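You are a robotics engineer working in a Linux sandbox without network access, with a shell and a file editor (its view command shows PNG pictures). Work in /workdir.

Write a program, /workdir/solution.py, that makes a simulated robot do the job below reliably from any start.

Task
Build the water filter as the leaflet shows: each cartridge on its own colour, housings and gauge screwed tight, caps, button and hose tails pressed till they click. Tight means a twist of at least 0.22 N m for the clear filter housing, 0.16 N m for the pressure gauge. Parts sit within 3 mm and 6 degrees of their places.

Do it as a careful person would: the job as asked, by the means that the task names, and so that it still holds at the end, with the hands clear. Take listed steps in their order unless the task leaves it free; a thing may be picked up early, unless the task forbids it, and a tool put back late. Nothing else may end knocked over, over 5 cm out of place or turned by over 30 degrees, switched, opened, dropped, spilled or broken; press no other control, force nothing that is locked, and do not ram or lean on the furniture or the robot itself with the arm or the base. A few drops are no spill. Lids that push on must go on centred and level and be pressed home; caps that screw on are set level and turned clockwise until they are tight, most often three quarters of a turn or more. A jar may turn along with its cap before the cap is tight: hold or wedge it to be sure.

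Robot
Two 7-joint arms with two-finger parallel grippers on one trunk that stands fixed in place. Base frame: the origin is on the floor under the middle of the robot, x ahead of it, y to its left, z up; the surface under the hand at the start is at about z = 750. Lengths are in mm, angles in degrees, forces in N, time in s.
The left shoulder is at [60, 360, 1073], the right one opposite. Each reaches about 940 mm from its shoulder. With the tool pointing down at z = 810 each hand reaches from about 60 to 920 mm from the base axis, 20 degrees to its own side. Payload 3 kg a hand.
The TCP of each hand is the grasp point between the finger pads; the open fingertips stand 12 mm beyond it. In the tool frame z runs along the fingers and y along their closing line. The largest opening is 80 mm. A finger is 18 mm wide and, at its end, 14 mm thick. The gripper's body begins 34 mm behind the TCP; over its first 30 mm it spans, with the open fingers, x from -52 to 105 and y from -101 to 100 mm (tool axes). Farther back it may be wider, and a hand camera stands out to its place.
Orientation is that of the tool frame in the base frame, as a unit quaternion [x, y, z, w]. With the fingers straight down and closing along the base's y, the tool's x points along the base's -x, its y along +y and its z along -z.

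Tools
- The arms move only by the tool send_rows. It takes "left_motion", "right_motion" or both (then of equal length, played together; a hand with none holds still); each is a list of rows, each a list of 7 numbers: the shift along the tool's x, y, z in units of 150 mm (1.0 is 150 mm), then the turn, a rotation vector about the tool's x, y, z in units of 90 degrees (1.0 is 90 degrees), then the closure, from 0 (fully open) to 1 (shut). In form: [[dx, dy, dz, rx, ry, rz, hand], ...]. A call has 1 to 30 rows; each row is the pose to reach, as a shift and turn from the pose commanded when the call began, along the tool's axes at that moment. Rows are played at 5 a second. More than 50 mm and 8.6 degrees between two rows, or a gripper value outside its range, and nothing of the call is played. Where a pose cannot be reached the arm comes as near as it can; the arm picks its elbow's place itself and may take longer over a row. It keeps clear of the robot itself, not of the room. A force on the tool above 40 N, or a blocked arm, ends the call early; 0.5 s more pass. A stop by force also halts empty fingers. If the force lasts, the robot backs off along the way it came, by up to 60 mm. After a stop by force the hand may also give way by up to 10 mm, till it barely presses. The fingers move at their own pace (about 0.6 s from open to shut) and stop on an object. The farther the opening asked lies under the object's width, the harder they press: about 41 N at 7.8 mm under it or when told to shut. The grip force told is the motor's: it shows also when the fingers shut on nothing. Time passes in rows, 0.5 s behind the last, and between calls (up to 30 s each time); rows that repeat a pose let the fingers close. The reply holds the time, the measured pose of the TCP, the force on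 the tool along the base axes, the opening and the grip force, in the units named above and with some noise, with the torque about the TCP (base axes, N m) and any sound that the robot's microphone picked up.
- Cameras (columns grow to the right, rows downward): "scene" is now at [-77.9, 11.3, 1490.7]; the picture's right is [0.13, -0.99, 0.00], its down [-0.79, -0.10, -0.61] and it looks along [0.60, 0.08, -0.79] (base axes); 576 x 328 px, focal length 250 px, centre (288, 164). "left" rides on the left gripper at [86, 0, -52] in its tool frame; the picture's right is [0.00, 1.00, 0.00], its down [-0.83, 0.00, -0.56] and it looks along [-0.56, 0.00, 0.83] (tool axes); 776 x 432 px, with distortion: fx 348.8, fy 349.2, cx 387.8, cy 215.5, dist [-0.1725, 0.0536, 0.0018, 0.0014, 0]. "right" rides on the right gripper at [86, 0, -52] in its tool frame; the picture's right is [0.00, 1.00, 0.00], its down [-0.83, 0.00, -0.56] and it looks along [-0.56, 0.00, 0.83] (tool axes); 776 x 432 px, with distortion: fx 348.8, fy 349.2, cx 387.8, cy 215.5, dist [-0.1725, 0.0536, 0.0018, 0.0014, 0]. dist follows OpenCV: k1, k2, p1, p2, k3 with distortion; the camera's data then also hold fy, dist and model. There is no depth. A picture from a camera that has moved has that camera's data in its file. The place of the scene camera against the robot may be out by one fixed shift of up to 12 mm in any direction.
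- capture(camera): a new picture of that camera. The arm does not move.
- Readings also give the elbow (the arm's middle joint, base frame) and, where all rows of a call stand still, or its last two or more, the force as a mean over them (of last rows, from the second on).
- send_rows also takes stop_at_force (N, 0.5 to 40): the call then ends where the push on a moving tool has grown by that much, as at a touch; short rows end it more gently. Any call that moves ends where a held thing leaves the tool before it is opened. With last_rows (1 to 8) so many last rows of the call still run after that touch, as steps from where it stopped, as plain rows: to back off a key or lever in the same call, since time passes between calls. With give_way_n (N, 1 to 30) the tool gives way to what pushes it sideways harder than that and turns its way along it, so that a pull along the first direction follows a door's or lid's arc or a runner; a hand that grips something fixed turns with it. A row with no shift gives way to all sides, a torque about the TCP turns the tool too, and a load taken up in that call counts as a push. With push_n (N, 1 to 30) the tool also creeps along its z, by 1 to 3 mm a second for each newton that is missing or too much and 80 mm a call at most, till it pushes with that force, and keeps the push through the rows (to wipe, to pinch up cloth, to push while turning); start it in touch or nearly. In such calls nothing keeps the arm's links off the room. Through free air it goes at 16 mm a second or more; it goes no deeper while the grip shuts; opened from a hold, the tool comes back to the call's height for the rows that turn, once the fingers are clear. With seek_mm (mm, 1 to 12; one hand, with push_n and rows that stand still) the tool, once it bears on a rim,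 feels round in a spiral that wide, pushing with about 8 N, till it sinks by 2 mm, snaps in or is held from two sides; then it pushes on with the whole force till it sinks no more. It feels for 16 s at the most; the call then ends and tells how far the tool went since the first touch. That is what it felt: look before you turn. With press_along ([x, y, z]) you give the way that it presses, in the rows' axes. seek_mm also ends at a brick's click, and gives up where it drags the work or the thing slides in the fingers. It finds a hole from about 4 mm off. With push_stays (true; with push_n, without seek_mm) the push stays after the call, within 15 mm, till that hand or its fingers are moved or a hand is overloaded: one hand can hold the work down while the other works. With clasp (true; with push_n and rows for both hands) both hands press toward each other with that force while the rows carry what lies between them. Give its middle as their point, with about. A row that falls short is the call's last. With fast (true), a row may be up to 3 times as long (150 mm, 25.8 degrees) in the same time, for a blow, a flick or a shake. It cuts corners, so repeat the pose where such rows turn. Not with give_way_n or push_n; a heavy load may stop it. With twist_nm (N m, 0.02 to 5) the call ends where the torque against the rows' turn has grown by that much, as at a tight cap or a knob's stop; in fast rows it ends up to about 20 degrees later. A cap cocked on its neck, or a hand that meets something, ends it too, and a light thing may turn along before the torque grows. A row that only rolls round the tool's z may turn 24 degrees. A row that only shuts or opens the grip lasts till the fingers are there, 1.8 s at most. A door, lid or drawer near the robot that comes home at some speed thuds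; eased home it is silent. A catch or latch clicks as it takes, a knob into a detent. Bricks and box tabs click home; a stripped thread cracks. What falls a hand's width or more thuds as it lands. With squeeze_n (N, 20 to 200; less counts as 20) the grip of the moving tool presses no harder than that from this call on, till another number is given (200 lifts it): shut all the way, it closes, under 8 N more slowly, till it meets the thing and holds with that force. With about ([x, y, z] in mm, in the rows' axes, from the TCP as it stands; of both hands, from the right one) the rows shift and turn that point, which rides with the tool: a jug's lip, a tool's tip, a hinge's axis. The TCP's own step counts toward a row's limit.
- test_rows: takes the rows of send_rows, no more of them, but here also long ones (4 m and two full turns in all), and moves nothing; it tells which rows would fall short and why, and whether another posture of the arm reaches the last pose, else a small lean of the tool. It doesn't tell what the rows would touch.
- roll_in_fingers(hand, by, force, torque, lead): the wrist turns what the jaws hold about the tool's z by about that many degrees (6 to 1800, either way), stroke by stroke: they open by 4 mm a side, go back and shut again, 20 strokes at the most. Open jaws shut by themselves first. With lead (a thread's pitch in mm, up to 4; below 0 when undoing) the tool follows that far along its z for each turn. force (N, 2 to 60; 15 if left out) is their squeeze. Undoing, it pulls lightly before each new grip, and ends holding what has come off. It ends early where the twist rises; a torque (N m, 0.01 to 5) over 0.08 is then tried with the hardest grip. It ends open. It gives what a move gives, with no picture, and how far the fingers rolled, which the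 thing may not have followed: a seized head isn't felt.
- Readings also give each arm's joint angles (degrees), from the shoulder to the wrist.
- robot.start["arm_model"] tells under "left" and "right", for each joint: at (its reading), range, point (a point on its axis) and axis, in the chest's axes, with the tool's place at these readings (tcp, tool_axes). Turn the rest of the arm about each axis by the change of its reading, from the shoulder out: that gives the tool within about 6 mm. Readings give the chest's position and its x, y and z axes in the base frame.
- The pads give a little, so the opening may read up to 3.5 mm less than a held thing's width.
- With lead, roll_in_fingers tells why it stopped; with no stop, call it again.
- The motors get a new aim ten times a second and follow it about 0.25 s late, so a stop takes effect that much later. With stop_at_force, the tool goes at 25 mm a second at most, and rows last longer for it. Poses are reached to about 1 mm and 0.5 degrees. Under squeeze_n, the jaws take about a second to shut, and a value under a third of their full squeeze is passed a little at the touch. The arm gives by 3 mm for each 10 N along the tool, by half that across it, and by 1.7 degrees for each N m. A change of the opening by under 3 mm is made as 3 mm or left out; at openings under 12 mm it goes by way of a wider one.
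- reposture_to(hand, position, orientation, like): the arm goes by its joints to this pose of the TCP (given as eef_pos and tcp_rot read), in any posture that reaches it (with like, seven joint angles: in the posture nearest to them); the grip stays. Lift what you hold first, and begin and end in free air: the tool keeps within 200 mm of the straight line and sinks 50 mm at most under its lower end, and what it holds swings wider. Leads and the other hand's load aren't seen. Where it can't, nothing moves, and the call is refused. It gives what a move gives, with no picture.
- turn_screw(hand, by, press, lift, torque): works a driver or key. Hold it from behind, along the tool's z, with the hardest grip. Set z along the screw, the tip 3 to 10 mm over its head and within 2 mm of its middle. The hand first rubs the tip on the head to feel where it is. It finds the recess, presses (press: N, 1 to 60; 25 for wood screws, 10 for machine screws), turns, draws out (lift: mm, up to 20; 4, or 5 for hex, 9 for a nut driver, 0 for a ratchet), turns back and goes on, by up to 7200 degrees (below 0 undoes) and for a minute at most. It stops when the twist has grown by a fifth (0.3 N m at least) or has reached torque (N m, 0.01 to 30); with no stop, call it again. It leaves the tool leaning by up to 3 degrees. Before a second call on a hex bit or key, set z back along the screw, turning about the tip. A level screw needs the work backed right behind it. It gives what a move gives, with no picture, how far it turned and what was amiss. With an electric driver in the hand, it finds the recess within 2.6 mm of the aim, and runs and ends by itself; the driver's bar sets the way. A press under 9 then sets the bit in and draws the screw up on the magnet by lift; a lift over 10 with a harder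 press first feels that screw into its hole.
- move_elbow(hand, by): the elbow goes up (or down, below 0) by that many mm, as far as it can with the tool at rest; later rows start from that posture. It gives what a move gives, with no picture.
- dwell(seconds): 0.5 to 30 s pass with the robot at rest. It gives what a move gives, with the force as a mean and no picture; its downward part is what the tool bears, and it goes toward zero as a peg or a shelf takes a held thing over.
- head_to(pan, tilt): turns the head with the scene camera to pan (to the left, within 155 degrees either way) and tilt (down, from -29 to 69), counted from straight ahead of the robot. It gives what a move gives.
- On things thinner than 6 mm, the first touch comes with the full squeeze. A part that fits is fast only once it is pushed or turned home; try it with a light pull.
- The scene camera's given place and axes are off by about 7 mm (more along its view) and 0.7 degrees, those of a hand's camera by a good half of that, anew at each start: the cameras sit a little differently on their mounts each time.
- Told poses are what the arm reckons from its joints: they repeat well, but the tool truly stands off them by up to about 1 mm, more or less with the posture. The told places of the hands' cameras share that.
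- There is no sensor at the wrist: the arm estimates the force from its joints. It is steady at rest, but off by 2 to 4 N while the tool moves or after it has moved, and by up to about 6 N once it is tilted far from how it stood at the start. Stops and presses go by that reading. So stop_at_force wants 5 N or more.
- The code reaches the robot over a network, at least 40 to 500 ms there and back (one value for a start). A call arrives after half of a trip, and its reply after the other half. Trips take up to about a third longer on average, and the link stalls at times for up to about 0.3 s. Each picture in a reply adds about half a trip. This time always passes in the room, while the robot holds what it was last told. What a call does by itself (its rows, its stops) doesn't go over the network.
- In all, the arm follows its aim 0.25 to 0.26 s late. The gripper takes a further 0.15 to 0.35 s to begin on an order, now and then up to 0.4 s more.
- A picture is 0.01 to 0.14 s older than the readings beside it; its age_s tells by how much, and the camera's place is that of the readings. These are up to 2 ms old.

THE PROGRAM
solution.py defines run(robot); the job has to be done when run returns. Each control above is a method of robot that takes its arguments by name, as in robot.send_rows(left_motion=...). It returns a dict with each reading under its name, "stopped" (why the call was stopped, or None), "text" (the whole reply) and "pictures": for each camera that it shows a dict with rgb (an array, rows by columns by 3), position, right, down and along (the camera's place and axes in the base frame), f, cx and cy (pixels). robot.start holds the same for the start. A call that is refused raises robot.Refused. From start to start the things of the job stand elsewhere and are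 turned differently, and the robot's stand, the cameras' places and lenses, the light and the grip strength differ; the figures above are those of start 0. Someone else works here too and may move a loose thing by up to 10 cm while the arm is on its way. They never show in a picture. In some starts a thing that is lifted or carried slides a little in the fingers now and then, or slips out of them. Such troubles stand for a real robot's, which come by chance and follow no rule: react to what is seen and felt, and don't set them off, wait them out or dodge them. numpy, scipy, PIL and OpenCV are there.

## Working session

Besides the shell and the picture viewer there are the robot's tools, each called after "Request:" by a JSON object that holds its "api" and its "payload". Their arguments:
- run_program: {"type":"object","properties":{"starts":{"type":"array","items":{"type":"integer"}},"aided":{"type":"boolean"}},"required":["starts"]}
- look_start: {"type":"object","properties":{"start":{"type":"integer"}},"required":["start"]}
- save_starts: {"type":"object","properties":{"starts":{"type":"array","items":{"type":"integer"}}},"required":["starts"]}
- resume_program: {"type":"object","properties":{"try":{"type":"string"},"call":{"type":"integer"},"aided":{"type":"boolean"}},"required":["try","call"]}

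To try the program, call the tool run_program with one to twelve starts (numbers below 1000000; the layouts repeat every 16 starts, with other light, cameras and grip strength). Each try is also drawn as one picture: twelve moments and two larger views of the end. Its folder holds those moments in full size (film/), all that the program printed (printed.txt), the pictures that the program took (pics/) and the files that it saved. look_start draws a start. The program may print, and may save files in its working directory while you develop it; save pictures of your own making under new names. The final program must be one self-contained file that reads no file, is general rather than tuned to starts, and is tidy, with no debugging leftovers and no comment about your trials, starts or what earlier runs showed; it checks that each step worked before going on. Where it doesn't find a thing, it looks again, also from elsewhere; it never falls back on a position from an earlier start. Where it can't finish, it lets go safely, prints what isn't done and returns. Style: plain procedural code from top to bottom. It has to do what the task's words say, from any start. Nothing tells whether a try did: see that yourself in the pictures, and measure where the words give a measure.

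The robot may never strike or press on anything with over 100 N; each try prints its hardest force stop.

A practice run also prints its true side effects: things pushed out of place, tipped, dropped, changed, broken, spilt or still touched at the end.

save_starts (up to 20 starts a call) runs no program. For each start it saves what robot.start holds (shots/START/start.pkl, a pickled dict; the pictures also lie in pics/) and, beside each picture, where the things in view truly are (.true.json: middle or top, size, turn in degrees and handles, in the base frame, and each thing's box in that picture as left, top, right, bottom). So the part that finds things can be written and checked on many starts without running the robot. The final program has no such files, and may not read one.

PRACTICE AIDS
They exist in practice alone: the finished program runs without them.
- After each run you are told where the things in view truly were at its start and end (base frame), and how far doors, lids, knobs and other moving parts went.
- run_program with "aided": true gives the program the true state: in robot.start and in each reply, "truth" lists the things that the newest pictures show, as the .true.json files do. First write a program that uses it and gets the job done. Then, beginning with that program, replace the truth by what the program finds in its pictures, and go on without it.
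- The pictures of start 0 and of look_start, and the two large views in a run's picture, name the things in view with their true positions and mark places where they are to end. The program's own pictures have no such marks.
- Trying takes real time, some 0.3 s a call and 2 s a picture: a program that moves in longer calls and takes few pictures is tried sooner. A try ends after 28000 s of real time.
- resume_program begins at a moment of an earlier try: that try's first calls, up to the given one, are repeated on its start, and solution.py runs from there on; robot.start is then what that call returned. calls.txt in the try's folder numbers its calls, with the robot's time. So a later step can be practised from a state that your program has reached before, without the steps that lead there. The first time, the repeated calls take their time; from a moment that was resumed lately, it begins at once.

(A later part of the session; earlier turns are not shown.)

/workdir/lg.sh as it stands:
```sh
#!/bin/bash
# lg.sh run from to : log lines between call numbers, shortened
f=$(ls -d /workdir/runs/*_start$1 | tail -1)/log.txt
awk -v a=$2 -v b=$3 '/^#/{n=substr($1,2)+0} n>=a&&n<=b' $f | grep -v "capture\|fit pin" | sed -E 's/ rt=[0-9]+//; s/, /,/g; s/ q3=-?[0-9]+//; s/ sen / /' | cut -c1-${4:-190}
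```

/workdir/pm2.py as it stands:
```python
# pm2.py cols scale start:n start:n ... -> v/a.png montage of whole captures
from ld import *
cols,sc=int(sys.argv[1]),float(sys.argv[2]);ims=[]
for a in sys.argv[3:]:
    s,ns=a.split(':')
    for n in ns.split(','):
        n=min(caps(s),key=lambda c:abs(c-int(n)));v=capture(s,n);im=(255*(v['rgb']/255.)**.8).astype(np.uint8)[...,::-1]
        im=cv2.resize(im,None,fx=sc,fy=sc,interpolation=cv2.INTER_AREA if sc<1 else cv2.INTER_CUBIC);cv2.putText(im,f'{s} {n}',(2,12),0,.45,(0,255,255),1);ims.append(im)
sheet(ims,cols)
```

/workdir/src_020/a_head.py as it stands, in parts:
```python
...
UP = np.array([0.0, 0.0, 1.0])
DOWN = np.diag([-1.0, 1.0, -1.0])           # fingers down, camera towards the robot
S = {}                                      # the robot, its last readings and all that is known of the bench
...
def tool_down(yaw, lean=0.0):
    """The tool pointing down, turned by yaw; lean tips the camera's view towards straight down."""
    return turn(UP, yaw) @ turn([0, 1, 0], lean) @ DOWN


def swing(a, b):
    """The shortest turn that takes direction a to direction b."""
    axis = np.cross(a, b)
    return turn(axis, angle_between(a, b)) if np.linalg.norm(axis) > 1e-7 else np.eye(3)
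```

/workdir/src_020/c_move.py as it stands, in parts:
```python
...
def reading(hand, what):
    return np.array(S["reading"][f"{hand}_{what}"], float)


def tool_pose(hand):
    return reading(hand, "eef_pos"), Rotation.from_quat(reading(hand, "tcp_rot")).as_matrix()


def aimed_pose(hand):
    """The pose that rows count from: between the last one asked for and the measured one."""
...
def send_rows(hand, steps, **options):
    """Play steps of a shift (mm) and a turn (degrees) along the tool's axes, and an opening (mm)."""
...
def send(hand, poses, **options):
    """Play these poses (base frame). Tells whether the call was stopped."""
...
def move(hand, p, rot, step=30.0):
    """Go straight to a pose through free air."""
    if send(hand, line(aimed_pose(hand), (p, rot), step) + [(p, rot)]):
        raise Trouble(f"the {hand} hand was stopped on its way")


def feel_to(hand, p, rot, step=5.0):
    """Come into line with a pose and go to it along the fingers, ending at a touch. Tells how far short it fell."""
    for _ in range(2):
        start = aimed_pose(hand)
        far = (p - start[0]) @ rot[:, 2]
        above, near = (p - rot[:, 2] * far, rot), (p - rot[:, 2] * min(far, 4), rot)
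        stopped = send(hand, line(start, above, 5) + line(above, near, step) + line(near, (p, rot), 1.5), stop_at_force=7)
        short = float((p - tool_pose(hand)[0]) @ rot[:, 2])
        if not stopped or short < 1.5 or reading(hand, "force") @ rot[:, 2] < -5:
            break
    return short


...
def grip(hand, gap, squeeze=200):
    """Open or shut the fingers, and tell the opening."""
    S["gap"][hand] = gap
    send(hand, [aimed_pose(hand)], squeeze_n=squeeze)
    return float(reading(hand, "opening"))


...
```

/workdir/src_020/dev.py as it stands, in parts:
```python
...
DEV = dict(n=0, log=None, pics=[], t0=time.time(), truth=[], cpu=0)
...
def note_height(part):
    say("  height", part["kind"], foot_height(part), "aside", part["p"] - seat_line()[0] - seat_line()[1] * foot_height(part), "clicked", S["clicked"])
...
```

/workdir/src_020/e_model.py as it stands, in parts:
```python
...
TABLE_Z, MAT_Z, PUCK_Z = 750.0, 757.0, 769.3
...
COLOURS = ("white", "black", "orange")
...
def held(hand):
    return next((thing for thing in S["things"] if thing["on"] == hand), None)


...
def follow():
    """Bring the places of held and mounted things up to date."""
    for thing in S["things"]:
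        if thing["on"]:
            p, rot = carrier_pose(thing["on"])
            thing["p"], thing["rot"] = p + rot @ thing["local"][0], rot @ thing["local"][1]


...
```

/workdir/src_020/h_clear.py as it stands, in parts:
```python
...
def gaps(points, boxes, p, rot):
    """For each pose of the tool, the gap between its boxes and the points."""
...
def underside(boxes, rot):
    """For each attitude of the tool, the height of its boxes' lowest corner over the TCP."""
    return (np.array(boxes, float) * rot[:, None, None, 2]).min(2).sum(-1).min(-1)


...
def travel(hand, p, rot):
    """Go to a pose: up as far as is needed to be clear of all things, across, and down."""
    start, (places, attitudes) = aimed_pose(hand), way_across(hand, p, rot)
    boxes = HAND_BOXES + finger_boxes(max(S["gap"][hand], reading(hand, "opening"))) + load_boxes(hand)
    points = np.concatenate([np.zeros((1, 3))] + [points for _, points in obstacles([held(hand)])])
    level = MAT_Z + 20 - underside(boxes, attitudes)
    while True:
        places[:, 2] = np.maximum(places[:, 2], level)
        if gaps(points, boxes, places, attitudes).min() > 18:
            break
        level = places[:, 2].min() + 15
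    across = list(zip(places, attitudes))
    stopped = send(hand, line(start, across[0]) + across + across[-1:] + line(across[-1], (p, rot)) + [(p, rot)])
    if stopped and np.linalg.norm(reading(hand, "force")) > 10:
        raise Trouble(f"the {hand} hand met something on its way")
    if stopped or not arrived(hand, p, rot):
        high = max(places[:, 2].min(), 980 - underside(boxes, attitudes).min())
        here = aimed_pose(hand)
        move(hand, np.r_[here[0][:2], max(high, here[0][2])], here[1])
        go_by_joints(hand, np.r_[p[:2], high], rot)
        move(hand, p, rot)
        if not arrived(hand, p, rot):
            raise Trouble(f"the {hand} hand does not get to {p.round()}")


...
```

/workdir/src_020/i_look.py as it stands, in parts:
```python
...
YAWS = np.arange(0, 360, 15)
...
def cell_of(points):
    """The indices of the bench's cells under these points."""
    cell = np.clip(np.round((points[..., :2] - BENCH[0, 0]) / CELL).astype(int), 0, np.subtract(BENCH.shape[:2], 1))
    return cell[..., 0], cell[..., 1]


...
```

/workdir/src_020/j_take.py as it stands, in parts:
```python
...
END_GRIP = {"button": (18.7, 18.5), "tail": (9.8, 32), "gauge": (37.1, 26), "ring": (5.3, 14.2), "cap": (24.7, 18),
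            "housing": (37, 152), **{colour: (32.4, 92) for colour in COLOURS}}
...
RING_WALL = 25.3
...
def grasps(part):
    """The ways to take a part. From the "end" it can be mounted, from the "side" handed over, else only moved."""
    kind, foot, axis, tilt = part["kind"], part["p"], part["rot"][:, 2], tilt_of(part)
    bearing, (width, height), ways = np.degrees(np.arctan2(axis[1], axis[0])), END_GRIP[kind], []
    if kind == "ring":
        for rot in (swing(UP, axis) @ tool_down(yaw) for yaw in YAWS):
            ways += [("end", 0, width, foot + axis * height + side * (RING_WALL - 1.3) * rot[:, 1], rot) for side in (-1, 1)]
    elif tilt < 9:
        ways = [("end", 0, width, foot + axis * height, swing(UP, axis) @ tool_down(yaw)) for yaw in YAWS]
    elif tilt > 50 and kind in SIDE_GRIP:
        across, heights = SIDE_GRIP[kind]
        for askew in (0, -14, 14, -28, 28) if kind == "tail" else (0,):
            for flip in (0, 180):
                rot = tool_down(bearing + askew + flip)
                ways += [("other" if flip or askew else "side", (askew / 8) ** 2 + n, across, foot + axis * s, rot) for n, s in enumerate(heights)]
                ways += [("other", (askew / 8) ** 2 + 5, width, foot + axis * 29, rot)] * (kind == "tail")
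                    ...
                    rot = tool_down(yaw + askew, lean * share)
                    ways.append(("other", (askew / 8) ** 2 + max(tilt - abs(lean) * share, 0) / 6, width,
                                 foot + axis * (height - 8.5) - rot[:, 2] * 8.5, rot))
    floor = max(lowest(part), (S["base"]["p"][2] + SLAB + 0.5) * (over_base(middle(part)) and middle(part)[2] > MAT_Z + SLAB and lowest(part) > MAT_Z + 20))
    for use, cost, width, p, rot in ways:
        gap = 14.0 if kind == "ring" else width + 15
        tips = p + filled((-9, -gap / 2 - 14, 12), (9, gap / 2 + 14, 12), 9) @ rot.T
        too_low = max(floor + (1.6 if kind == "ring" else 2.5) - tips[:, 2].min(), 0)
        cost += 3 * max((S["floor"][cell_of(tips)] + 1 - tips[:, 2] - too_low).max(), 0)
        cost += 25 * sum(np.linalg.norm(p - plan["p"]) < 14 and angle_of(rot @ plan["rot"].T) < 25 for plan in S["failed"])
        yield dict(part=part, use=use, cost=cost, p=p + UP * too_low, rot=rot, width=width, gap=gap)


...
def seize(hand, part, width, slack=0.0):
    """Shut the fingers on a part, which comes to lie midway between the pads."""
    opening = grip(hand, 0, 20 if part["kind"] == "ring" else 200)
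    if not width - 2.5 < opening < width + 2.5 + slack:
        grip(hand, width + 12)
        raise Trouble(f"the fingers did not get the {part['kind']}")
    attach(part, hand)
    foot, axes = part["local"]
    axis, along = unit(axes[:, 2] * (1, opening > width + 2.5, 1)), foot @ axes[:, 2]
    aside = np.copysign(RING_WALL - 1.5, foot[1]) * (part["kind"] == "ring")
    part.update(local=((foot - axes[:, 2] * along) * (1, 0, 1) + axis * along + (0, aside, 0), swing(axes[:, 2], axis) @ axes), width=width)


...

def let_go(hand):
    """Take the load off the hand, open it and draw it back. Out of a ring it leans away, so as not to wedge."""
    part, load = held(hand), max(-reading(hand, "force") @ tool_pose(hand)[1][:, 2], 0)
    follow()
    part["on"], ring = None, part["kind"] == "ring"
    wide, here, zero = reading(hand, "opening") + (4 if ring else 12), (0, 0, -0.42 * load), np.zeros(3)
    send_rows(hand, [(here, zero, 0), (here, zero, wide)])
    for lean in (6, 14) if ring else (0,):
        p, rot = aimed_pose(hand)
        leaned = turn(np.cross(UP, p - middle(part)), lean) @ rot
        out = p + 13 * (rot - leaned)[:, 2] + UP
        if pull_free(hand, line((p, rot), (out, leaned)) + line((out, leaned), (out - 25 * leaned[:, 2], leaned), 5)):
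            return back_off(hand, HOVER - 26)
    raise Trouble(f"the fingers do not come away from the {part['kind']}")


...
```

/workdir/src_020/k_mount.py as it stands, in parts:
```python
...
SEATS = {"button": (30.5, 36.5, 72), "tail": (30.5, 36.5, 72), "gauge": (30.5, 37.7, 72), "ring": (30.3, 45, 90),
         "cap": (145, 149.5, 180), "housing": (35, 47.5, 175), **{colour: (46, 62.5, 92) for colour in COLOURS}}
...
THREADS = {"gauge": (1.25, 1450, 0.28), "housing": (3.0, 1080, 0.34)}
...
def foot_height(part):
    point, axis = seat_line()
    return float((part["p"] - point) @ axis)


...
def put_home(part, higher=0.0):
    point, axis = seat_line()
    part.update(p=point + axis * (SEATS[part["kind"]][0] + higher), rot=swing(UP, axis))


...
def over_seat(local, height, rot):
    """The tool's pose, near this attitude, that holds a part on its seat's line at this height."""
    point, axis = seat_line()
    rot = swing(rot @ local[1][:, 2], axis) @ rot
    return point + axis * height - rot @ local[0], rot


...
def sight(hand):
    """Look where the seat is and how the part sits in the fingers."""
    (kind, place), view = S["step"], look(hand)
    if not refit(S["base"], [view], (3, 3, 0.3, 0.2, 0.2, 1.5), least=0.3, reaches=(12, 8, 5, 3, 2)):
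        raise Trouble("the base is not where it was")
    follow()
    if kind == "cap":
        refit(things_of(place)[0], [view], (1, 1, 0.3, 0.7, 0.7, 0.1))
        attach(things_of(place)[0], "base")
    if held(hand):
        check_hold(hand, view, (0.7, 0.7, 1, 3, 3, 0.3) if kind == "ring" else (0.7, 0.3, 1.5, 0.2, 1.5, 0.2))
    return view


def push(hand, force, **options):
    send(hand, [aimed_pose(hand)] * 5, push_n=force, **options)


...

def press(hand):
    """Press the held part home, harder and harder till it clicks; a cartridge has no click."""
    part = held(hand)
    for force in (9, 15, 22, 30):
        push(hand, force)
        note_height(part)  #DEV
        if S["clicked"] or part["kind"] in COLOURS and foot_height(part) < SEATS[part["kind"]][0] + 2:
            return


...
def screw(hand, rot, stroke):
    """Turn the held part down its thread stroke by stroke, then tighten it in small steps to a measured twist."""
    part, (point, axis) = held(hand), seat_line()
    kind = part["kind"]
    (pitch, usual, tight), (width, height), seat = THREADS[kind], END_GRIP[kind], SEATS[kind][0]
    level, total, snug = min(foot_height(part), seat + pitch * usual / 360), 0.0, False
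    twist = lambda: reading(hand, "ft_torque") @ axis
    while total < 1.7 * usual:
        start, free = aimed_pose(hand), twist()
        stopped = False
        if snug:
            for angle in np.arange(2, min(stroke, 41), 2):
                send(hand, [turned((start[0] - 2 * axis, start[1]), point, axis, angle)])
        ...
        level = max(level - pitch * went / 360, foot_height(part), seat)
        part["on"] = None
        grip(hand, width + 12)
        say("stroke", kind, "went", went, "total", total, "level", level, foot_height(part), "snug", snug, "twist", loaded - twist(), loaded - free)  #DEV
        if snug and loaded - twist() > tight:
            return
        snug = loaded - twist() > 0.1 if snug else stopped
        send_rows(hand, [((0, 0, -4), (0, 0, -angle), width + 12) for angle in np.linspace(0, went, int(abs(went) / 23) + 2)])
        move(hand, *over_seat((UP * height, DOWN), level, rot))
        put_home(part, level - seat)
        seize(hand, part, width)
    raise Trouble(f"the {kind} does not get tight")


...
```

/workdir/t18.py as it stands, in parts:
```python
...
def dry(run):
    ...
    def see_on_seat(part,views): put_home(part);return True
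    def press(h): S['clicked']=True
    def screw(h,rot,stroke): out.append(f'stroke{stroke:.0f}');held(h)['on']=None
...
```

View /workdir/runs/020_start168/film.png

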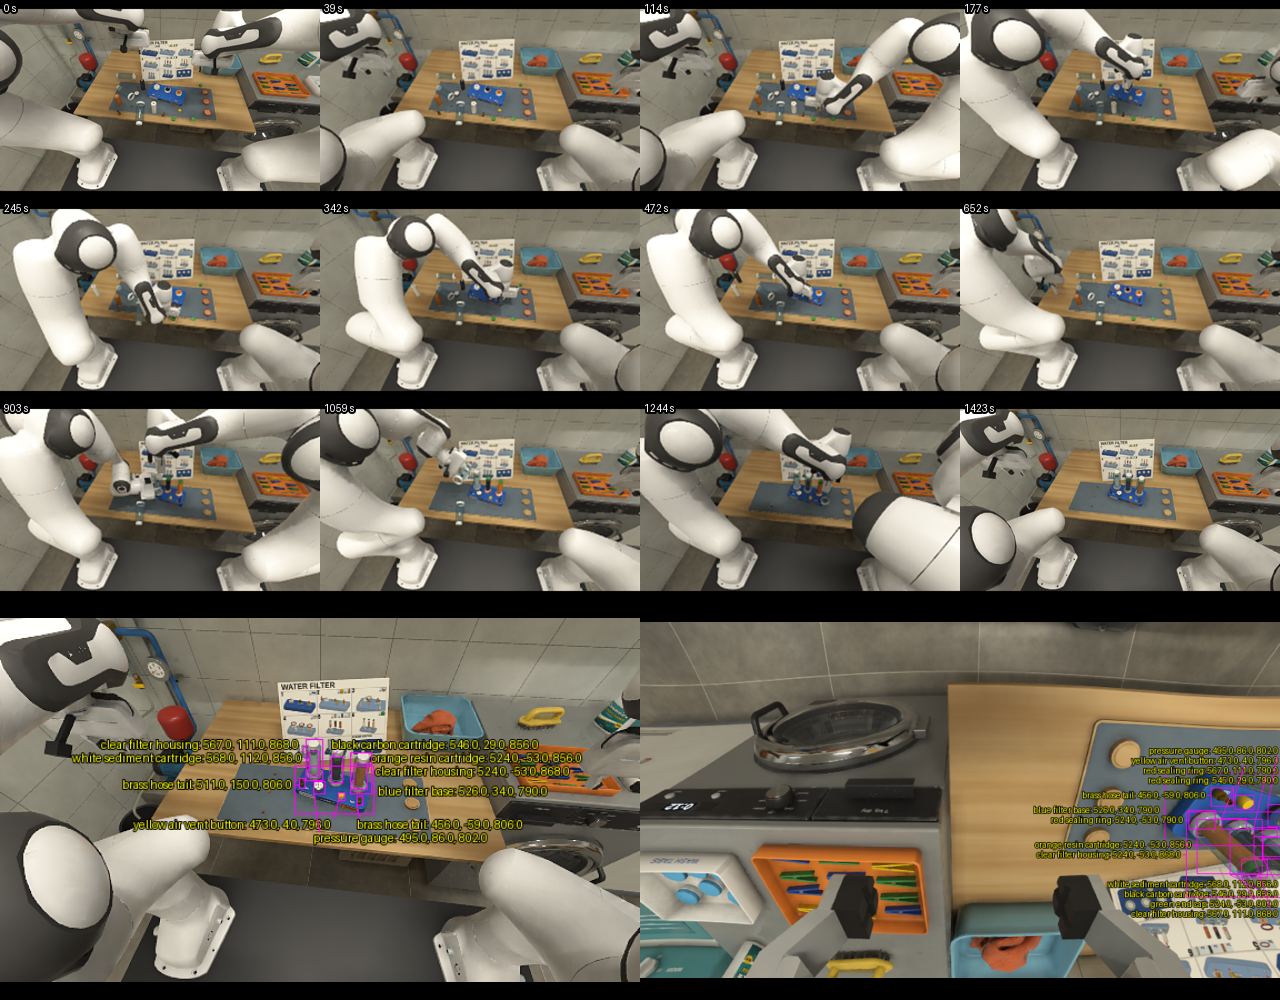

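```bash
cd /workdir && ./lg.sh 166 250 257 150; ./lg.sh 169 222 229 150; ./lg.sh 169 253 260 150;  ./lg.sh 169 266 273 150;  ./lg.sh 169 280 286 150; ./lg.sh 169 292 299 150
```

```text
#250 t=585.7  R16 [733.0 -274.2 842.7] F[-0.6 -0.2 -0.7] T-0.05 o13.8 q7=14 
  fit ring  0.66/29 moved [0.3,-0.8,0.6] 0.6d ERR[-0.4 -0.9 0.1] tilt 1/0
#252 t=589.9 stop_=7 R16 [733.7 -274.6 785.1] F[0.0 2.0 4.1] T-0.02 o13.8 q7=15 
#253 t=590.9  R2 [733.7 -274.5 785.1] F[-0.1 1.4 5.3] T-0.02 o13.5 q7=15 
#254 t=592.0 squee=20 R1 [733.4 -274.1 785.2] F[2.3 0.7 1.1] T0.01 o7.2 q7=15 STOP row 1 (right hand): F passed its limit at 40 N; cp is now the measu
  fit ring right 0.64/18 moved [-0.4,0.4,0.7] 0.2d ERR[-0.4 -0.9 0.2] tilt 0/0
#256 t=593.9 stop_=7 R5 [733.4 -273.8 805.0] F[1.2 1.0 -0.2] T0.01 o0.0 q7=15 
TROUBLE #256 the ring has slipped
#257 t=596.7 stop_=7 R11 [734.2 -273.9 855.0] F[-0.1 0.6 0.1] T-0.02 o0.0 q7=14 
#222 rep t=610.5  L0 [300.2 519.9 1120.0] F[0.2 -0.8 -0.5] T0.07 o48.8 q7=-33 
#223 t=615.8  R20 [489.9 -175.8 843.8] F[0.3 1.5 0.3] T0.06 o13.7 q7=34 
  fit ring  0.76/37 moved [0.3,-0.4,0.4] 0.4d ERR[0.5 -0.3 -0.1] tilt 0/0
#225 t=620.7 stop_=7 R16 [491.2 -176.1 784.8] F[2.0 1.0 4.0] T0.13 o13.8 q7=43 
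#226 t=622.0  R2 [491.2 -176.1 784.8] F[2.0 1.0 4.2] T0.13 o13.8 q7=43 
#227 t=623.4 squee=20 R1 [491.0 -176.4 784.9] F[1.8 2.0 1.0] T0.16 o9.5 q7=43 STOP row 1 (right hand): F passed its limit at 40 N; cp is now the measu
#228 t=624.7 squee=200 R1 [491.0 -176.4 785.0] F[1.6 1.9 0.9] T0.16 o17.6 q7=43 
TROUBLE #228 the fingers did not get the ring
#229 t=627.8 stop_=7 R11 [491.1 -176.8 834.9] F[1.6 1.8 0.4] T0.0 o17.6 q7=36 
  fit ring  0.74/36 moved [0.1,-0.8,0.1] 0.8d ERR[-0.3 -0.8 -0.4] tilt 1/0
#254 t=695.3 stop_=7 R16 [503.1 -179.7 785.0] F[0.8 0.2 6.6] T0.06 o14.3 q7=55 
#255 t=696.7  R2 [503.1 -179.7 785.0] F[0.9 0.2 6.7] T0.07 o14.3 q7=55 
#256 t=699.2 squee=20 R1 [503.6 -180.1 784.9] F[2.0 -0.1 6.8] T0.1 o5.5 q7=55 
  fit ring right 0.68/19 moved [-0.1,0.2,2.1] 0.2d ERR[-0.0 0.8 0.6] tilt 0/2
#258 t=701.9 stop_=7 R5 [502.7 -180.7 802.8] F[1.7 0.7 -0.3] T0.06 o5.5 q7=55 
#259 t=703.6  R15 [504.3 -179.4 863.0] F[0.8 1.9 1.0] T0.15 o0.0 q7=54 STOP row 4 (right hand): the held thing left the tool; cp is now the measured o
TROUBLE #259 the ring has slipped
#260 t=706.5 stop_=7 R10 [504.3 -179.2 912.9] F[1.4 1.1 0.9] T0.05 o0.0 q7=53 
  fit ring  0.79/138 moved [0.2,0.2,1.1] 4.1d ERR[-0.5 0.0 0.6] tilt 4/0
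  fit cap  0.87/72 moved [0.1,0.2,0.3] 0.5d ERR[0.4 0.2 -0.8] tilt 22/21
  fit cap  0.69/54 moved [0.0,-0.1,0.2] 1.9d ERR[-0.1 0.0 0.1] tilt 2/0
  fit cap  0.70/56 moved [0.2,-0.0,-0.2] 2.3d ERR[0.0 0.1 -0.2] tilt 2/0
  fit orange  0.67/62 moved [0.7,-0.1,0.2] 0.5d ERR[-0.1 0.8 0.1] tilt 1/0
  fit white  0.61/87 moved [0.1,0.1,-0.6] 0.1d ERR[0.4 0.4 -0.7] tilt 0/0
STOCK base[530 108 791]t0s0.70; ring[399 -200 772]t0s0.80; cap[335 -53 760]t22s0.87; cap[610 -89 764]t0s0.68; cap[433 -62 764]t0s0.70; orange[669 -319
PLAN #266 t=720.7 ring>black: right end ring [459.0,-192.0,769.0] tilt 18 cost 6 mount
#267 t=733.7  R24 [425.8 -164.5 834.8] F[2.5 0.1 2.0] T0.02 o12.7 q7=60 
  fit ring  0.81/38 moved [0.2,-0.2,-0.0] 0.9d ERR[0.8 -0.0 0.5] tilt 18/19
#269 t=738.8 stop_=7 R16 [443.5 -170.1 778.0] F[1.7 1.1 1.6] T0.09 o12.7 q7=80 
#270 t=740.2  R2 [443.5 -171.2 778.4] F[1.1 0.4 1.3] T0.01 o12.7 q7=80 
#271 t=741.7 squee=20 R1 [443.5 -171.1 778.5] F[1.1 0.5 1.3] T0.0 o0.0 q7=80 
#272 t=743.2 squee=200 R1 [443.5 -171.1 778.5] F[1.1 0.4 1.3] T0.01 o17.0 q7=80 
TROUBLE #272 the fingers did not get the ring
#273 t=746.2 stop_=7 R10 [429.0 -167.0 825.5] F[2.3 1.1 -0.6] T0.04 o17.0 q7=64 
#280 t=771.4  R21 [425.2 -165.1 836.1] F[1.2 -0.3 1.9] T0.04 o13.5 q7=-123 
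  fit ring  0.82/42 moved [-0.2,0.5,-0.5] 2.2d ERR[0.3 0.5 0.6] tilt 19/19
#282 t=776.4 stop_=7 R16 [443.2 -170.2 777.4] F[0.1 -0.4 1.8] T0.09 o13.5 q7=-94 
#283 t=777.7  R2 [443.1 -170.1 777.5] F[0.0 -0.3 1.7] T0.08 o13.5 q7=-94 
#284 t=779.3 squee=20 R1 [443.1 -170.1 777.5] F[0.0 -0.5 1.8] T0.09 o0.0 q7=-94 
#285 t=780.8 squee=200 R1 [443.1 -170.1 777.5] F[-0.1 -0.4 1.8] T0.09 o17.0 q7=-94 
TROUBLE #285 the fingers did not get the ring
#286 t=784.0 stop_=7 R11 [426.9 -167.2 825.3] F[0.8 0.8 -1.3] T-0.02 o17.0 q7=-114 
#292 t=806.1  R17 [468.9 -228.5 1006.0] F[1.8 1.0 -0.9] T0.1 o80.0 q7=-66 
  fit ring  0.87/164 moved [-0.2,0.2,0.7] 1.5d ERR[-0.5 0.2 0.2] tilt 1/0
  fit cap  0.82/47 moved [-0.3,0.3,-0.2] 0.0d ERR[0.4 0.3 -0.8] tilt 22/21
  fit cap  0.78/62 moved [-0.3,-0.1,-0.1] 1.6d ERR[-0.3 0.1 -0.1] tilt 2/0
  fit cap  0.70/54 moved [-0.0,0.2,-0.4] 1.8d ERR[-0.1 0.3 -0.4] tilt 2/0
  fit white  0.63/81 moved [0.7,-0.7,-0.7] 0.4d ERR[0.4 0.2 -0.8] tilt 0/0
  fit ring  0.86/161 moved [1.0,2.0,0.3] 3.6d ERR[0.3 0.6 0.9] tilt 17/19
STOCK base[530 108 791]t0s0.70; ring[399 -200 772]t0s0.86; cap[335 -53 760]t22s0.82; cap[610 -89 764]t0s0.76; cap[433 -62 764]t0s0.72; orange[669 -319
PLAN #293 t=806.1 ring>black: right end ring [399.0,-200.0,772.0] tilt 0 cost 9 mount
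#294 t=815.1  R24 [405.0 -176.8 844.0] F[2.1 2.1 1.8] T0.2 o14.2 q7=42 
  fit ring  0.75/35 moved [0.1,-0.5,0.1] 0.7d ERR[-0.3 -0.4 -0.4] tilt 1/0
#296 t=820.1 stop_=7 R16 [405.1 -177.6 784.8] F[1.0 0.2 4.6] T0.09 o14.3 q7=35 
#297 t=821.5  R2 [405.1 -177.6 784.8] F[1.0 0.0 6.0] T0.09 o14.3 q7=35 
#298 t=824.0 squee=20 R1 [404.9 -177.4 784.8] F[-1.4 0.4 8.4] T0.09 o5.6 q7=35 
  fit ring right 0.76/23 moved [-0.7,0.1,1.9] 0.3d ERR[0.1 0.6 0.4] tilt 1/2
```

```bash
cd /workdir && ./lg.sh 168 70 84 150; ./lg.sh 168 108 145 150 | grep -v "fit \(cap\|ring\|hous\|white\|black\|orange\|gauge\)"
```

```text
#70 t=179.4  R7 [300.5 -520.7 1118.3] F[-0.1 0.6 -0.4] T-0.04 o32.8 q7=14 
#71 rep t=184.4  R0 [300.2 -520.4 1119.9] F[1.1 1.0 0.2] T0.14 o32.8 q7=-33 
#72 t=187.2  L10 [509.1 147.4 862.6] F[-0.9 0.2 -0.9] T-0.12 o9.4 q7=-61 
  fit base  0.64/48 moved [-0.8,1.8,-0.0] 0.0d ERR[0.0 0.7 0.1] tilt 0/0
  fit tail left 0.34/3 moved [0.3,-0.2,0.2] 0.3d 3 -4 -6 -9 ERR[0.1 1.3 0.8] tilt 0/1
#74 t=190.3 stop_=7 L9 [508.6 149.8 835.7] F[-1.8 -0.9 0.0] T-0.03 o9.7 q7=-59 
  fit base  0.56/28 moved [0.5,-0.3,0.1] 0.1d ERR[0.5 0.4 0.2] tilt 0/0
  fit tail left 0.35/3 moved [0.0,0.2,0.1] 0.2d 3 -3 -6 -10 ERR[-0.4 2.0 1.0] tilt 0/1
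#76 t=192.8 stop_=7 L10 [508.2 149.0 830.9] F[0.9 -0.7 0.7] T-0.08 o9.7 q7=-59 STOP row 7 (left hand): F changed by as much as was asked; cp now lies 
#77 t=194.2 stop_=7 L8 [508.3 148.9 830.9] F[1.3 -0.5 0.6] T-0.07 o9.7 q7=-59 STOP row 4 (left hand): F changed by as much as was asked; cp now lies o
  height tail 40.64 aside [0.1,-0.1,-0.0] clicked False
#78 t=197.8 push_=9 seek_=4 L5 [509.2 151.0 822.3] F[-0.8 0.1 3.2] T-0.02 o9.7 q7=-58 STOP row 5 (left hand): it sank and bears again,or is held from 
  height tail 32.03 aside [1.1,2.0,0.0] clicked False
#79 t=199.4 push_=9 L5 [509.4 151.0 822.2] F[-2.1 0.8 8.7] T-0.02 o9.7 q7=-58 
  height tail 31.93 aside [1.3,1.9,0.0] clicked False
#80 t=200.9 push_=15 L5 [509.6 151.0 822.1] F[-4.8 2.0 14.3] T-0.02 o9.7 q7=-58 
  height tail 31.83 aside [1.5,1.9,0.0] clicked False
#81 t=202.5 push_=22 L5 [509.7 150.3 820.9] F[-6.7 2.3 20.9] T-0.03 o9.7 q7=-58 
  height tail 30.63 aside [1.6,1.2,0.0] clicked False
#82 t=204.1 push_=30 L5 [509.3 150.8 816.0] F[-0.9 -0.5 -0.7] T0.04 o9.7 q7=-58 STOP row 5 (left hand): F passed its limit at 40 N; cp is now the meas
  height tail 25.73 aside [1.2,1.6,0.0] clicked True
#83 t=205.8  L2 [510.2 150.9 815.1] F[-0.7 -0.7 -0.4] T0.04 o22.0 q7=-58 
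#84 t=207.8 stop_=7 L7 [509.4 150.7 841.4] F[-0.3 -0.6 -1.6] T-0.19 o22.0 q7=-59 
#108 t=270.6 stop_=7 R16 [475.7 -1.4 1024.6] F[2.0 0.0 1.2] T0.14 o25.6 q7=-65 
#109 t=271.8 squee=200 R1 [475.7 -1.4 1024.6] F[2.4 0.0 1.4] T0.18 o9.7 q7=-65 
#110 t=272.7 squee=200 L1 [475.2 -0.2 999.8] F[-2.2 2.9 1.4] T0.41 o33.1 q7=-167 
#111 t=274.7  L7 [444.9 101.9 971.7] F[-2.0 1.7 1.5] T0.55 o33.1 q7=-170 
  fit tail right 0.34/3 moved [0.7,-2.2,0.4] 2.7d ERR[-0.1 -0.3 0.7] tilt 3/5
#113 t=281.6  L30 [317.4 485.6 1097.8] F[1.0 -1.4 -0.9] T0.09 o33.1 q7=-46 
#114 t=283.1  L5 [300.0 519.9 1120.1] F[1.0 -0.3 -1.2] T0.11 o33.1 q7=-39 
#115 t=286.1  R10 [458.6 -57.6 861.1] F[1.8 0.3 0.8] T0.08 o9.7 q7=-64 
  fit base  0.66/102 moved [-1.1,-0.6,-0.0] 0.2d ERR[-0.5 -0.2 0.2] tilt 0/0
  fit tail right 0.42/6 moved [-0.0,-0.9,0.3] 1.2d 6 -3 -6 -8 ERR[-0.4 -1.4 0.5] tilt 1/2
#117 t=289.1 stop_=7 R9 [457.7 -57.8 834.3] F[2.8 -1.7 1.0] T-0.04 o9.7 q7=-63 
  fit base  0.61/75 moved [-0.1,0.3,-0.1] 0.1d ERR[-0.5 0.1 0.0] tilt 0/0
  fit tail right 0.38/5 moved [0.1,-0.6,0.1] 0.8d 5 -4 -6 -10 ERR[-0.3 -1.8 0.8] tilt 1/1
#119 t=292.7 stop_=7 R10 [457.8 -58.4 821.3] F[1.5 -1.6 1.6] T0.07 o9.7 q7=-63 STOP row 10 (right hand): F changed by as much as was asked; cp now lie
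#120 t=294.4 stop_=7 R4 [457.7 -58.0 821.3] F[1.1 -4.3 2.4] T0.07 o9.7 q7=-62 STOP row 4 (right hand): F changed by as much as was asked; cp now lies 
  height tail 32.44 aside [0.1,-1.3,-0.0] clicked False
#121 t=295.9 push_=9 R5 [457.8 -57.6 821.1] F[-0.2 -7.6 7.4] T-0.02 o9.7 q7=-63 
  height tail 32.24 aside [0.1,-0.8,-0.0] clicked False
#122 t=297.5 push_=15 R5 [457.8 -57.1 820.9] F[-2.3 -7.9 14.3] T-0.02 o9.7 q7=-63 
  height tail 32.04 aside [0.1,-0.3,-0.0] clicked False
#123 t=299.1 push_=22 R5 [457.7 -56.0 820.0] F[-4.1 -8.1 20.3] T-0.04 o9.7 q7=-63 
  height tail 31.14 aside [0.0,0.8,0.0] clicked False
#124 t=300.2 push_=30 R5 [457.3 -55.1 818.5] F[0.7 -2.7 4.9] T0.1 o9.7 q7=-63 STOP row 3 (right hand): F passed its limit at 40 N; cp is now the measu
  height tail 29.63 aside [-0.4,1.8,0.0] clicked False
#125 t=301.6  R2 [457.5 -55.5 819.6] F[1.9 -0.9 0.3] T0.06 o22.0 q7=-63 
#126 t=303.6 stop_=7 R7 [458.6 -57.5 845.6] F[0.8 0.1 -0.7] T0.02 o22.0 q7=-65 
#127 t=304.8  R3 [459.3 -59.9 879.1] F[0.2 0.3 -0.4] T0.11 o22.0 q7=-69 
TROUBLE #127 the tail does not click
#128 t=307.3 stop_=7 R10 [460.7 -64.5 929.0] F[1.2 0.1 -2.2] T0.13 o22.0 q7=-73 
#129 t=313.1  R19 [423.9 -69.7 1006.0] F[1.0 -1.9 -1.3] T-0.06 o79.9 q7=18 
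#131 t=317.2  R16 [459.5 -96.5 1005.8] F[1.1 0.1 -1.3] T-0.01 o79.9 q7=-46 
#133 t=321.3  R16 [494.9 -69.4 1006.0] F[0.8 -0.4 -0.1] T0.19 o79.9 q7=-116 
  fit base  0.77/430 moved [0.4,-1.5,0.2] 0.6d ERR[-0.3 -1.1 0.3] tilt 0/0
  fit tail  0.48/24 moved [0.8,-4.0,2.3] 1.3d ERR[-0.4 -0.7 0.3] tilt 1/0
STOCK base[525 35 790]t0s0.77; ring[581 -251 772]t0s0.68; ring[398 -251 772]t0s0.66; ring[489 -251 772]t0s0.68; cap[341 -153 764]t34s0.84; cap[330 -28
PLAN #134 finish ('tail','out')
#135 t=330.3  R30 [299.7 -520.0 1119.4] F[1.3 -1.1 0.2] T0.1 o79.9 q7=-35 
#136 t=337.3  L29 [456.9 -58.1 881.2] F[0.9 -0.7 0.5] T0.04 o24.8 q7=66 
  fit base  0.64/100 moved [0.6,1.4,-0.0] 0.3d ERR[0.4 0.1 0.3] tilt 0/0
  fit tail  0.36/7 moved [-0.7,-1.2,0.8] 1.4d 7 8 ERR[-0.2 0.3 -0.2] tilt 1/0
#138 t=341.6 stop_=7 L16 [457.9 -57.8 820.7] F[-0.8 0.0 0.3] T0.09 o24.8 q7=70 
#139 t=342.8 squee=200 L1 [458.0 -57.8 820.8] F[-0.6 -0.3 0.5] T0.09 o9.7 q7=70 
#140 t=344.4 push_=9 L5 [458.1 -58.1 820.8] F[-1.6 0.5 9.3] T0.1 o9.7 q7=70 
  height tail 31.3 aside [-0.5,-0.7,0.0] clicked False
#141 t=345.9 push_=15 L5 [458.3 -58.3 820.6] F[-3.3 2.4 16.2] T0.09 o9.7 q7=70 
  height tail 31.09 aside [-0.2,-0.9,0.0] clicked False
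#142 t=347.5 push_=22 L5 [458.2 -58.3 818.3] F[-3.0 3.4 19.7] T0.05 o9.7 q7=70  heard: snap
  height tail 28.79 aside [-0.2,-0.9,0.0] clicked True
#143 t=348.9  L2 [458.0 -57.0 818.3] F[-0.9 -0.9 0.0] T0.01 o21.6 q7=70 
#144 t=350.9 stop_=7 L7 [458.1 -56.8 843.6] F[-0.5 -0.3 -2.1] T-0.07 o21.6 q7=68 
#145 t=352.0  L3 [457.7 -57.4 877.5] F[-1.3 -1.5 -1.4] T-0.07 o21.6 q7=66 
PLAN #145 t=352.0 gauge>gauge: left end black [560.0,219.0,810.0] tilt 0 cost 0 STAGE
```

```bash
cd /workdir && ./lg.sh 168 572 577 150; ./lg.sh 166 443 447 150; ./lg.sh 166 452 453 900 | grep "PLAN\|STOCK"; ./lg.sh 166 528 548 170 | grep -v "fit \(cap\|ring\|white\|black\|orange\|gauge\)"; grep -h "fit base" runs/020*/log.txt | awk '{split($3,a,"/"); print a[1]}' | sort -n | head -30 | tr '\n' ' '; python3 pm2.py 2 0.8 168:576,574 166:446,535
```

```text
#572 rep t=1246.5  R0 [299.9 -520.5 1119.6] F[-0.2 -1.4 -0.8] T0.28 o69.1 q7=-33 
#573 t=1249.8  L12 [525.1 -52.0 1084.5] F[0.0 0.4 0.0] T0.14 o36.7 q7=-29 
  fit base  0.39/8 moved [-0.4,1.8,-0.0] 0.0d ERR[-0.2 1.1 0.1] tilt 0/0
  fit housing left 0.37/10 moved [0.2,0.2,1.0] 0.5d 10 9 -6 -9 ERR[-0.1 1.4 1.6] tilt 0/0
#575 t=1256.5 stop_=7 L28 [525.1 -50.1 964.6] F[0.7 1.2 -0.5] T0.1 o36.7 q7=-26 
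  fit base  0.28/-0 moved [-0.0,-0.1,-0.0] 0.1d ERR[-0.2 0.9 0.0] tilt 0/0
TROUBLE #576 the base is not where it was
  fit housing left 0.39/6 moved [0.6,0.3,-1.5] 0.4d 6 6 5 -6 ERR[-1.0 1.0 -0.8] tilt 1/1
#443 rep t=979.2  L0 [300.0 519.8 1119.7] F[0.0 -0.3 0.1] T0.03 o49.0 q7=-33 
#444 t=986.4  R30 [578.6 49.2 905.6] F[-0.9 0.5 0.2] T0.04 o67.8 q7=-144 
#445 t=988.4  R7 [532.8 131.0 845.0] F[0.1 1.1 1.2] T-0.16 o67.8 q7=-152 
  fit housing  0.07/-24 moved [-0.5,-0.1,4.1] 3.0d ERR[3.1 13.9 1.8] tilt 92/90
TROUBLE #446 the housing is not where it was
#447 t=991.5 stop_=7 R11 [532.4 131.1 895.4] F[0.5 1.4 -1.2] T-0.09 o67.8 q7=-154 
  fit base  0.43/14 moved [0.4,-0.1,0.0] 0.0d ERR[-1.3 -0.2 0.7] tilt 0/0
  fit housing  0.46/19 moved [-0.2,0.1,-1.6] 0.2d 19 15 -2 ERR[-1.3 -0.3 -1.1] tilt 0/0
seated housing [-0.2,0.1,-1.6] 0.25
PLAN #528 t=1167.5 housing>orange: left side housing [853.0,371.0,777.0] tilt 90 cost 14 mount
#529 t=1173.7  L20 [850.8 367.9 837.0] F[-0.1 -0.9 -0.4] T-0.02 o68.0 q7=-134 
  fit housing  0.37/6 moved [-0.6,-0.2,1.8] 1.1d ERR[151.5 227.6 -90.2] tilt 91/0
#531 t=1177.8 stop_=7 L16 [849.7 367.8 778.0] F[0.8 -1.6 0.6] T0.02 o68.0 q7=-134 
#532 t=1179.5 squee=200 L1 [849.7 367.8 777.9] F[0.1 -1.1 1.9] T-0.03 o53.5 q7=-134 
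  fit housing left 0.22/-7 moved [-0.6,0.6,0.1] 0.7d ERR[151.3 227.8 -89.2] tilt 90/0
#534 t=1181.4 stop_=7 L5 [849.7 368.2 797.8] F[-0.4 -1.0 -2.4] T-0.14 o53.5 q7=-134 
#535 t=1185.4  L30 [847.5 366.9 1032.2] F[1.2 -0.4 -1.3] T0.03 o53.5 q7=-137  left hand out of reach,approached as far as the arm can: row 7 (row 7: the arm is stretched;
#536 t=1186.2  L3 [846.0 367.3 1040.5] F[0.3 -0.8 -1.6] T-0.01 o53.5 q7=-137  left hand out of reach,approached as far as the arm can: row 1 (row 1: the arm is stretched;
TROUBLE #536 reposture_to was refused: it found no way there; nothing moved
  fit housing left 0.23/-6 moved [-0.6,0.2,-0.2] 0.3d -6 -10 -18 -16 ERR[147.2 227.3 173.4] tilt 90/0
#538 t=1193.2  L26 [643.4 384.1 810.3] F[0.6 -0.8 -0.9] T-0.04 o53.5 q7=-21 
#539 t=1196.2 stop_=7 L12 [643.6 384.5 785.4] F[-0.2 -1.1 0.1] T0.06 o53.5 q7=-21 
#540 t=1197.6  L2 [643.6 384.5 785.5] F[-0.3 -1.2 0.9] T0.07 o65.5 q7=-21 
#541 t=1199.4 stop_=7 L6 [643.7 384.5 811.1] F[0.5 -1.0 -0.9] T0.0 o65.5 q7=-21 
#542 t=1200.6  L3 [643.4 384.7 844.9] F[0.9 -0.8 -1.2] T-0.12 o65.5 q7=-20 
#543 t=1207.8  L30 [881.9 359.6 1006.2] F[-0.3 -1.2 -1.8] T-0.01 o80.0 q7=-188 
#544 t=1209.0  L3 [881.9 359.5 1006.0] F[-0.4 -0.9 -1.8] T-0.03 o80.0 q7=-188 
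#546 t=1212.4  L12 [878.0 386.9 1005.4] F[-0.5 -1.0 -2.6] T-0.05 o80.0 q7=-141 
#548 t=1215.7  L12 [854.7 403.3 1005.6] F[-0.8 -1.4 -2.1] T-0.01 o80.0 q7=-99 
0.28 0.37 0.39 0.39 0.40 0.40 0.41 0.41 0.41 0.41 0.41 0.42 0.42 0.42 0.43 0.43 0.43 0.43 0.44 0.45 0.45 0.45 0.46 0.46 0.47 0.47 0.47 0.47 0.48 0.48 
```

View /workdir/v/a.png

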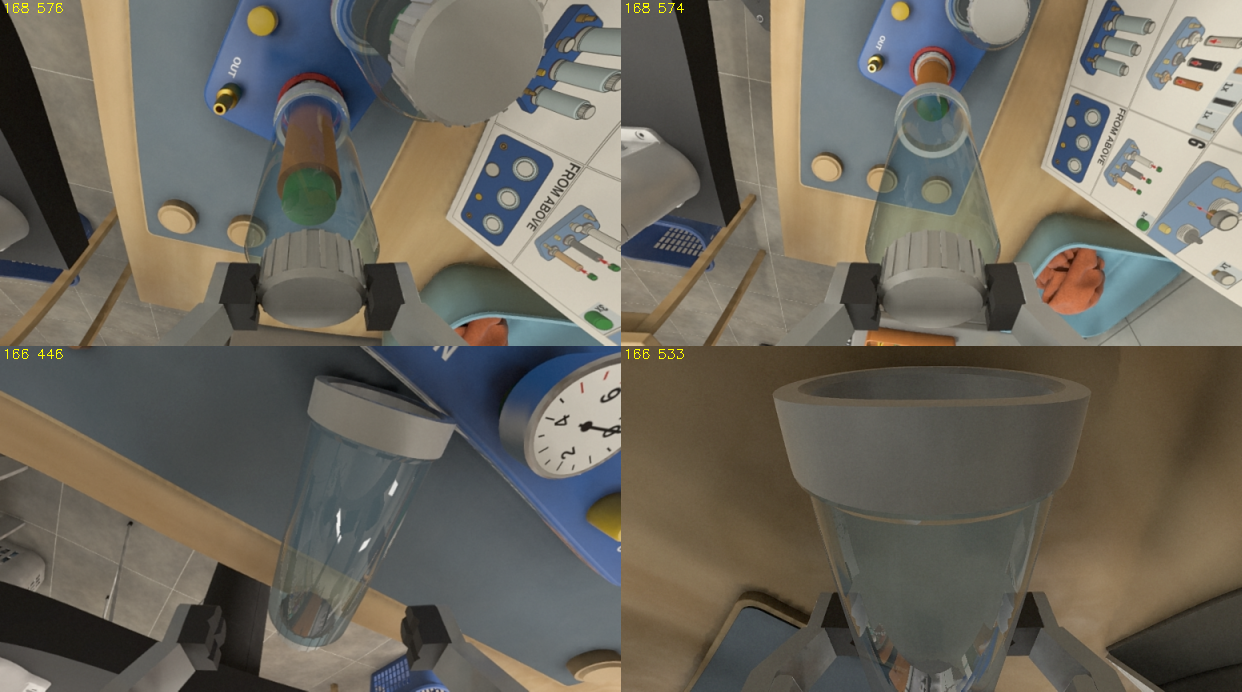

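```bash
cd /workdir && cat > sub.py <<'E'
def sub(f,a,b,n=1):
    s=open('/workdir/src/'+f).read(); assert s.count(a)>=1,(f,a); open('/workdir/src/'+f,'w').write(s.replace(a,b) if n==0 else s.replace(a,b,n))
E
python3 - <<'E'
from sub import sub
sub('c_move.py','''    send(hand, [aimed_pose(hand)], squeeze_n=squeeze)
''','''    for _ in range(2):
        if not send(hand, [aimed_pose(hand)], squeeze_n=squeeze):
            break
''')
sub('j_take.py','''        for rot in (swing(UP, axis) @ tool_down(yaw) for yaw in YAWS):
            ways += [("end", 0, width, foot + axis * height + side * (RING_WALL - 1.3) * rot[:, 1], rot) for side in (-1, 1)]
''','''        for yaw in YAWS:
            aligned = swing(UP, axis) @ tool_down(yaw)
            for n, rot in enumerate((aligned, tool_down(yaw))[:1 + (tilt > 5)]):
                ways += [("end", 2 * n, width, foot + axis * 2.5 + side * RING_WALL * aligned[:, 1] - rot[:, 2] * (height - 2.5), rot)
                         for side in (-1, 1)]
''')
sub('j_take.py','''        cost += 3 * max((S["floor"][cell_of(tips)] + 1 - tips[:, 2] - too_low).max(), 0)
''','''        cost += 3 * max((S["floor"][cell_of(tips)] + 1 - tips[:, 2] - too_low).max(), 0) + 8 * too_low * (kind == "ring")
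''')
sub('j_take.py','np.copysign(RING_WALL - 1.5, foot[1])','np.copysign(RING_WALL - 1.2, foot[1])')
sub('j_take.py','''def let_go(hand):
    """Take the load off the hand, open it and draw it back. Out of a ring it leans away, so as not to wedge."""
    part, load = held(hand), max(-reading(hand, "force") @ tool_pose(hand)[1][:, 2], 0)
    follow()
    part["on"], ring = None, part["kind"] == "ring"
    wide, here, zero = reading(hand, "opening") + (4 if ring else 12), (0, 0, -0.42 * load), np.zeros(3)
    send_rows(hand, [(here, zero, 0), (here, zero, wide)])
''','''def loosen(hand, by):
    """Take the load off the hand, then open it by so much."""
    follow()
    held(hand)["on"] = None
    eased = (0, 0, -0.42 * max(-reading(hand, "force") @ tool_pose(hand)[1][:, 2], 0))
    send_rows(hand, [(eased, np.zeros(3), gap) for gap in (0, reading(hand, "opening") + by)])


def let_go(hand):
    """Open the hand and draw it back. Out of a ring it leans away, so as not to wedge."""
    part = held(hand)
    ring = part["kind"] == "ring"
    loosen(hand, 4 if ring else 12)
''')
sub('k_mount.py','''def press(hand):
    """Press the held part home, harder and harder till it clicks; a cartridge has no click."""
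    part = held(hand)
    for force in (9, 15, 22, 30):
        push(hand, force)
        note_height(part)  #DEV
        if S["clicked"] or part["kind"] in COLOURS and foot_height(part) < SEATS[part["kind"]][0] + 2:
            return
''','''def regrip(hand, part, rot, level):
    """Bring the open fingers square to a part that stands on its seat at this height, and shut them."""
    width, height = END_GRIP[part["kind"]]
    move(hand, *over_seat((UP * height, DOWN), level, rot))
    put_home(part, level - SEATS[part["kind"]][0])
    seize(hand, part, width)


def press(hand, rot):
    """Press the held part home till it clicks; a cartridge has no click. A new hold takes the side load off it."""
    part = held(hand)
    seat = SEATS[part["kind"]][0]
    for forces in ((9, 15), (15, 22, 27, 32)):
        if len(forces) > 2:
            loosen(hand, 9)
            regrip(hand, part, rot, max(foot_height(part), seat + 1))
        for force in forces:
            push(hand, force)
            note_height(part)  #DEV
            if S["clicked"] or part["kind"] in COLOURS and foot_height(part) < seat + 2:
                return
''')
sub('k_mount.py','''        move(hand, *over_seat((UP * height, DOWN), level, rot))
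        put_home(part, level - seat)
        seize(hand, part, width)
    raise''','''        regrip(hand, part, rot, level)
    raise''')
sub('k_mount.py','(pitch, usual, tight), (width, height), seat = THREADS[kind], END_GRIP[kind], SEATS[kind][0]','(pitch, usual, tight), width, seat = THREADS[kind], END_GRIP[kind][0], SEATS[kind][0]')
sub('k_mount.py','            press(hand)\n','            press(hand, plan["rot"])\n')
sub('k_mount.py','(3, 3, 0.3, 0.2, 0.2, 1.5), least=0.3,','(3, 3, 0.3, 0.2, 0.2, 1.5), least=0.23,')
sub('h_clear.py','''    level = MAT_Z + 20 - underside(boxes, attitudes)
    while True:
        places[:, 2] = np.maximum(places[:, 2], level)
        if gaps(points, boxes, places, attitudes).min() > 18:
            break
        level = places[:, 2].min() + 15
''','''    needed = np.maximum(places[:, 2], MAT_Z + 20 - underside(boxes, attitudes))
    ramp = 20 * np.maximum(np.abs(np.subtract.outer(*[np.arange(len(places))] * 2)) - 2, 0)
    close = np.zeros(len(places), bool)
    while True:
        needed[close] = places[close, 2] + 15
        places[:, 2] = (needed - ramp).max(1)
        close = gaps(points, boxes, places, attitudes) < 18
        if not close.any():
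            break
''')
sub('h_clear.py','high = max(places[:, 2].min(), 980','high = max(places[:, 2].max(), 980')
E
sed -n '/^def travel/,/^def park/p' src/h_clear.py; sed -i 's/def press(h): /def press(h,rot): /' t18.py; grep -n "reposture_to\|rep t" runs/020*/log.txt | wc -l;  grep -h "out of reach" runs/020*/log.txt runs/019*/log.txt | cut -c1-330 | sed -E 's/ rt=[0-9]+//; s/, /,/g; s/F\[.*q3/q3/' | head -30
```

```text
def travel(hand, p, rot):
    """Go to a pose: up as far as is needed to be clear of all things, across, and down."""
    start, (places, attitudes) = aimed_pose(hand), way_across(hand, p, rot)
    boxes = HAND_BOXES + finger_boxes(max(S["gap"][hand], reading(hand, "opening"))) + load_boxes(hand)
    points = np.concatenate([np.zeros((1, 3))] + [points for _, points in obstacles([held(hand)])])
    needed = np.maximum(places[:, 2], MAT_Z + 20 - underside(boxes, attitudes))
    ramp = 20 * np.maximum(np.abs(np.subtract.outer(*[np.arange(len(places))] * 2)) - 2, 0)
    close = np.zeros(len(places), bool)
    while True:
        needed[close] = places[close, 2] + 15
        places[:, 2] = (needed - ramp).max(1)
        close = gaps(points, boxes, places, attitudes) < 18
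        if not close.any():
            break
    across = list(zip(places, attitudes))
    stopped = send(hand, line(start, across[0]) + across + across[-1:] + line(across[-1], (p, rot)) + [(p, rot)])
    if stopped and np.linalg.norm(reading(hand, "force")) > 10:
        raise Trouble(f"the {hand} hand met something on its way")
    if stopped or not arrived(hand, p, rot):
        high = max(places[:, 2].max(), 980 - underside(boxes, attitudes).min())
        here = aimed_pose(hand)
        move(hand, np.r_[here[0][:2], max(high, here[0][2])], here[1])
        go_by_joints(hand, np.r_[p[:2], high], rot)
        move(hand, p, rot)
        if not arrived(hand, p, rot):
            raise Trouble(f"the {hand} hand does not get to {p.round()}")


def park(hand):
49
#535 sen t=1185.4  L30 [847.5 366.9 1032.2] q3=17 q7=-137  left hand out of reach,approached as far as the arm can: row 7 (row 7: the arm is stretched; short by 12.0 mm and 0.0 degrees)
#536 sen t=1186.2  L3 [846.0 367.3 1040.5] q3=17 q7=-137  left hand out of reach,approached as far as the arm can: row 1 (row 1: the arm is stretched; short by 20.0 mm and 0.0 degrees)
```

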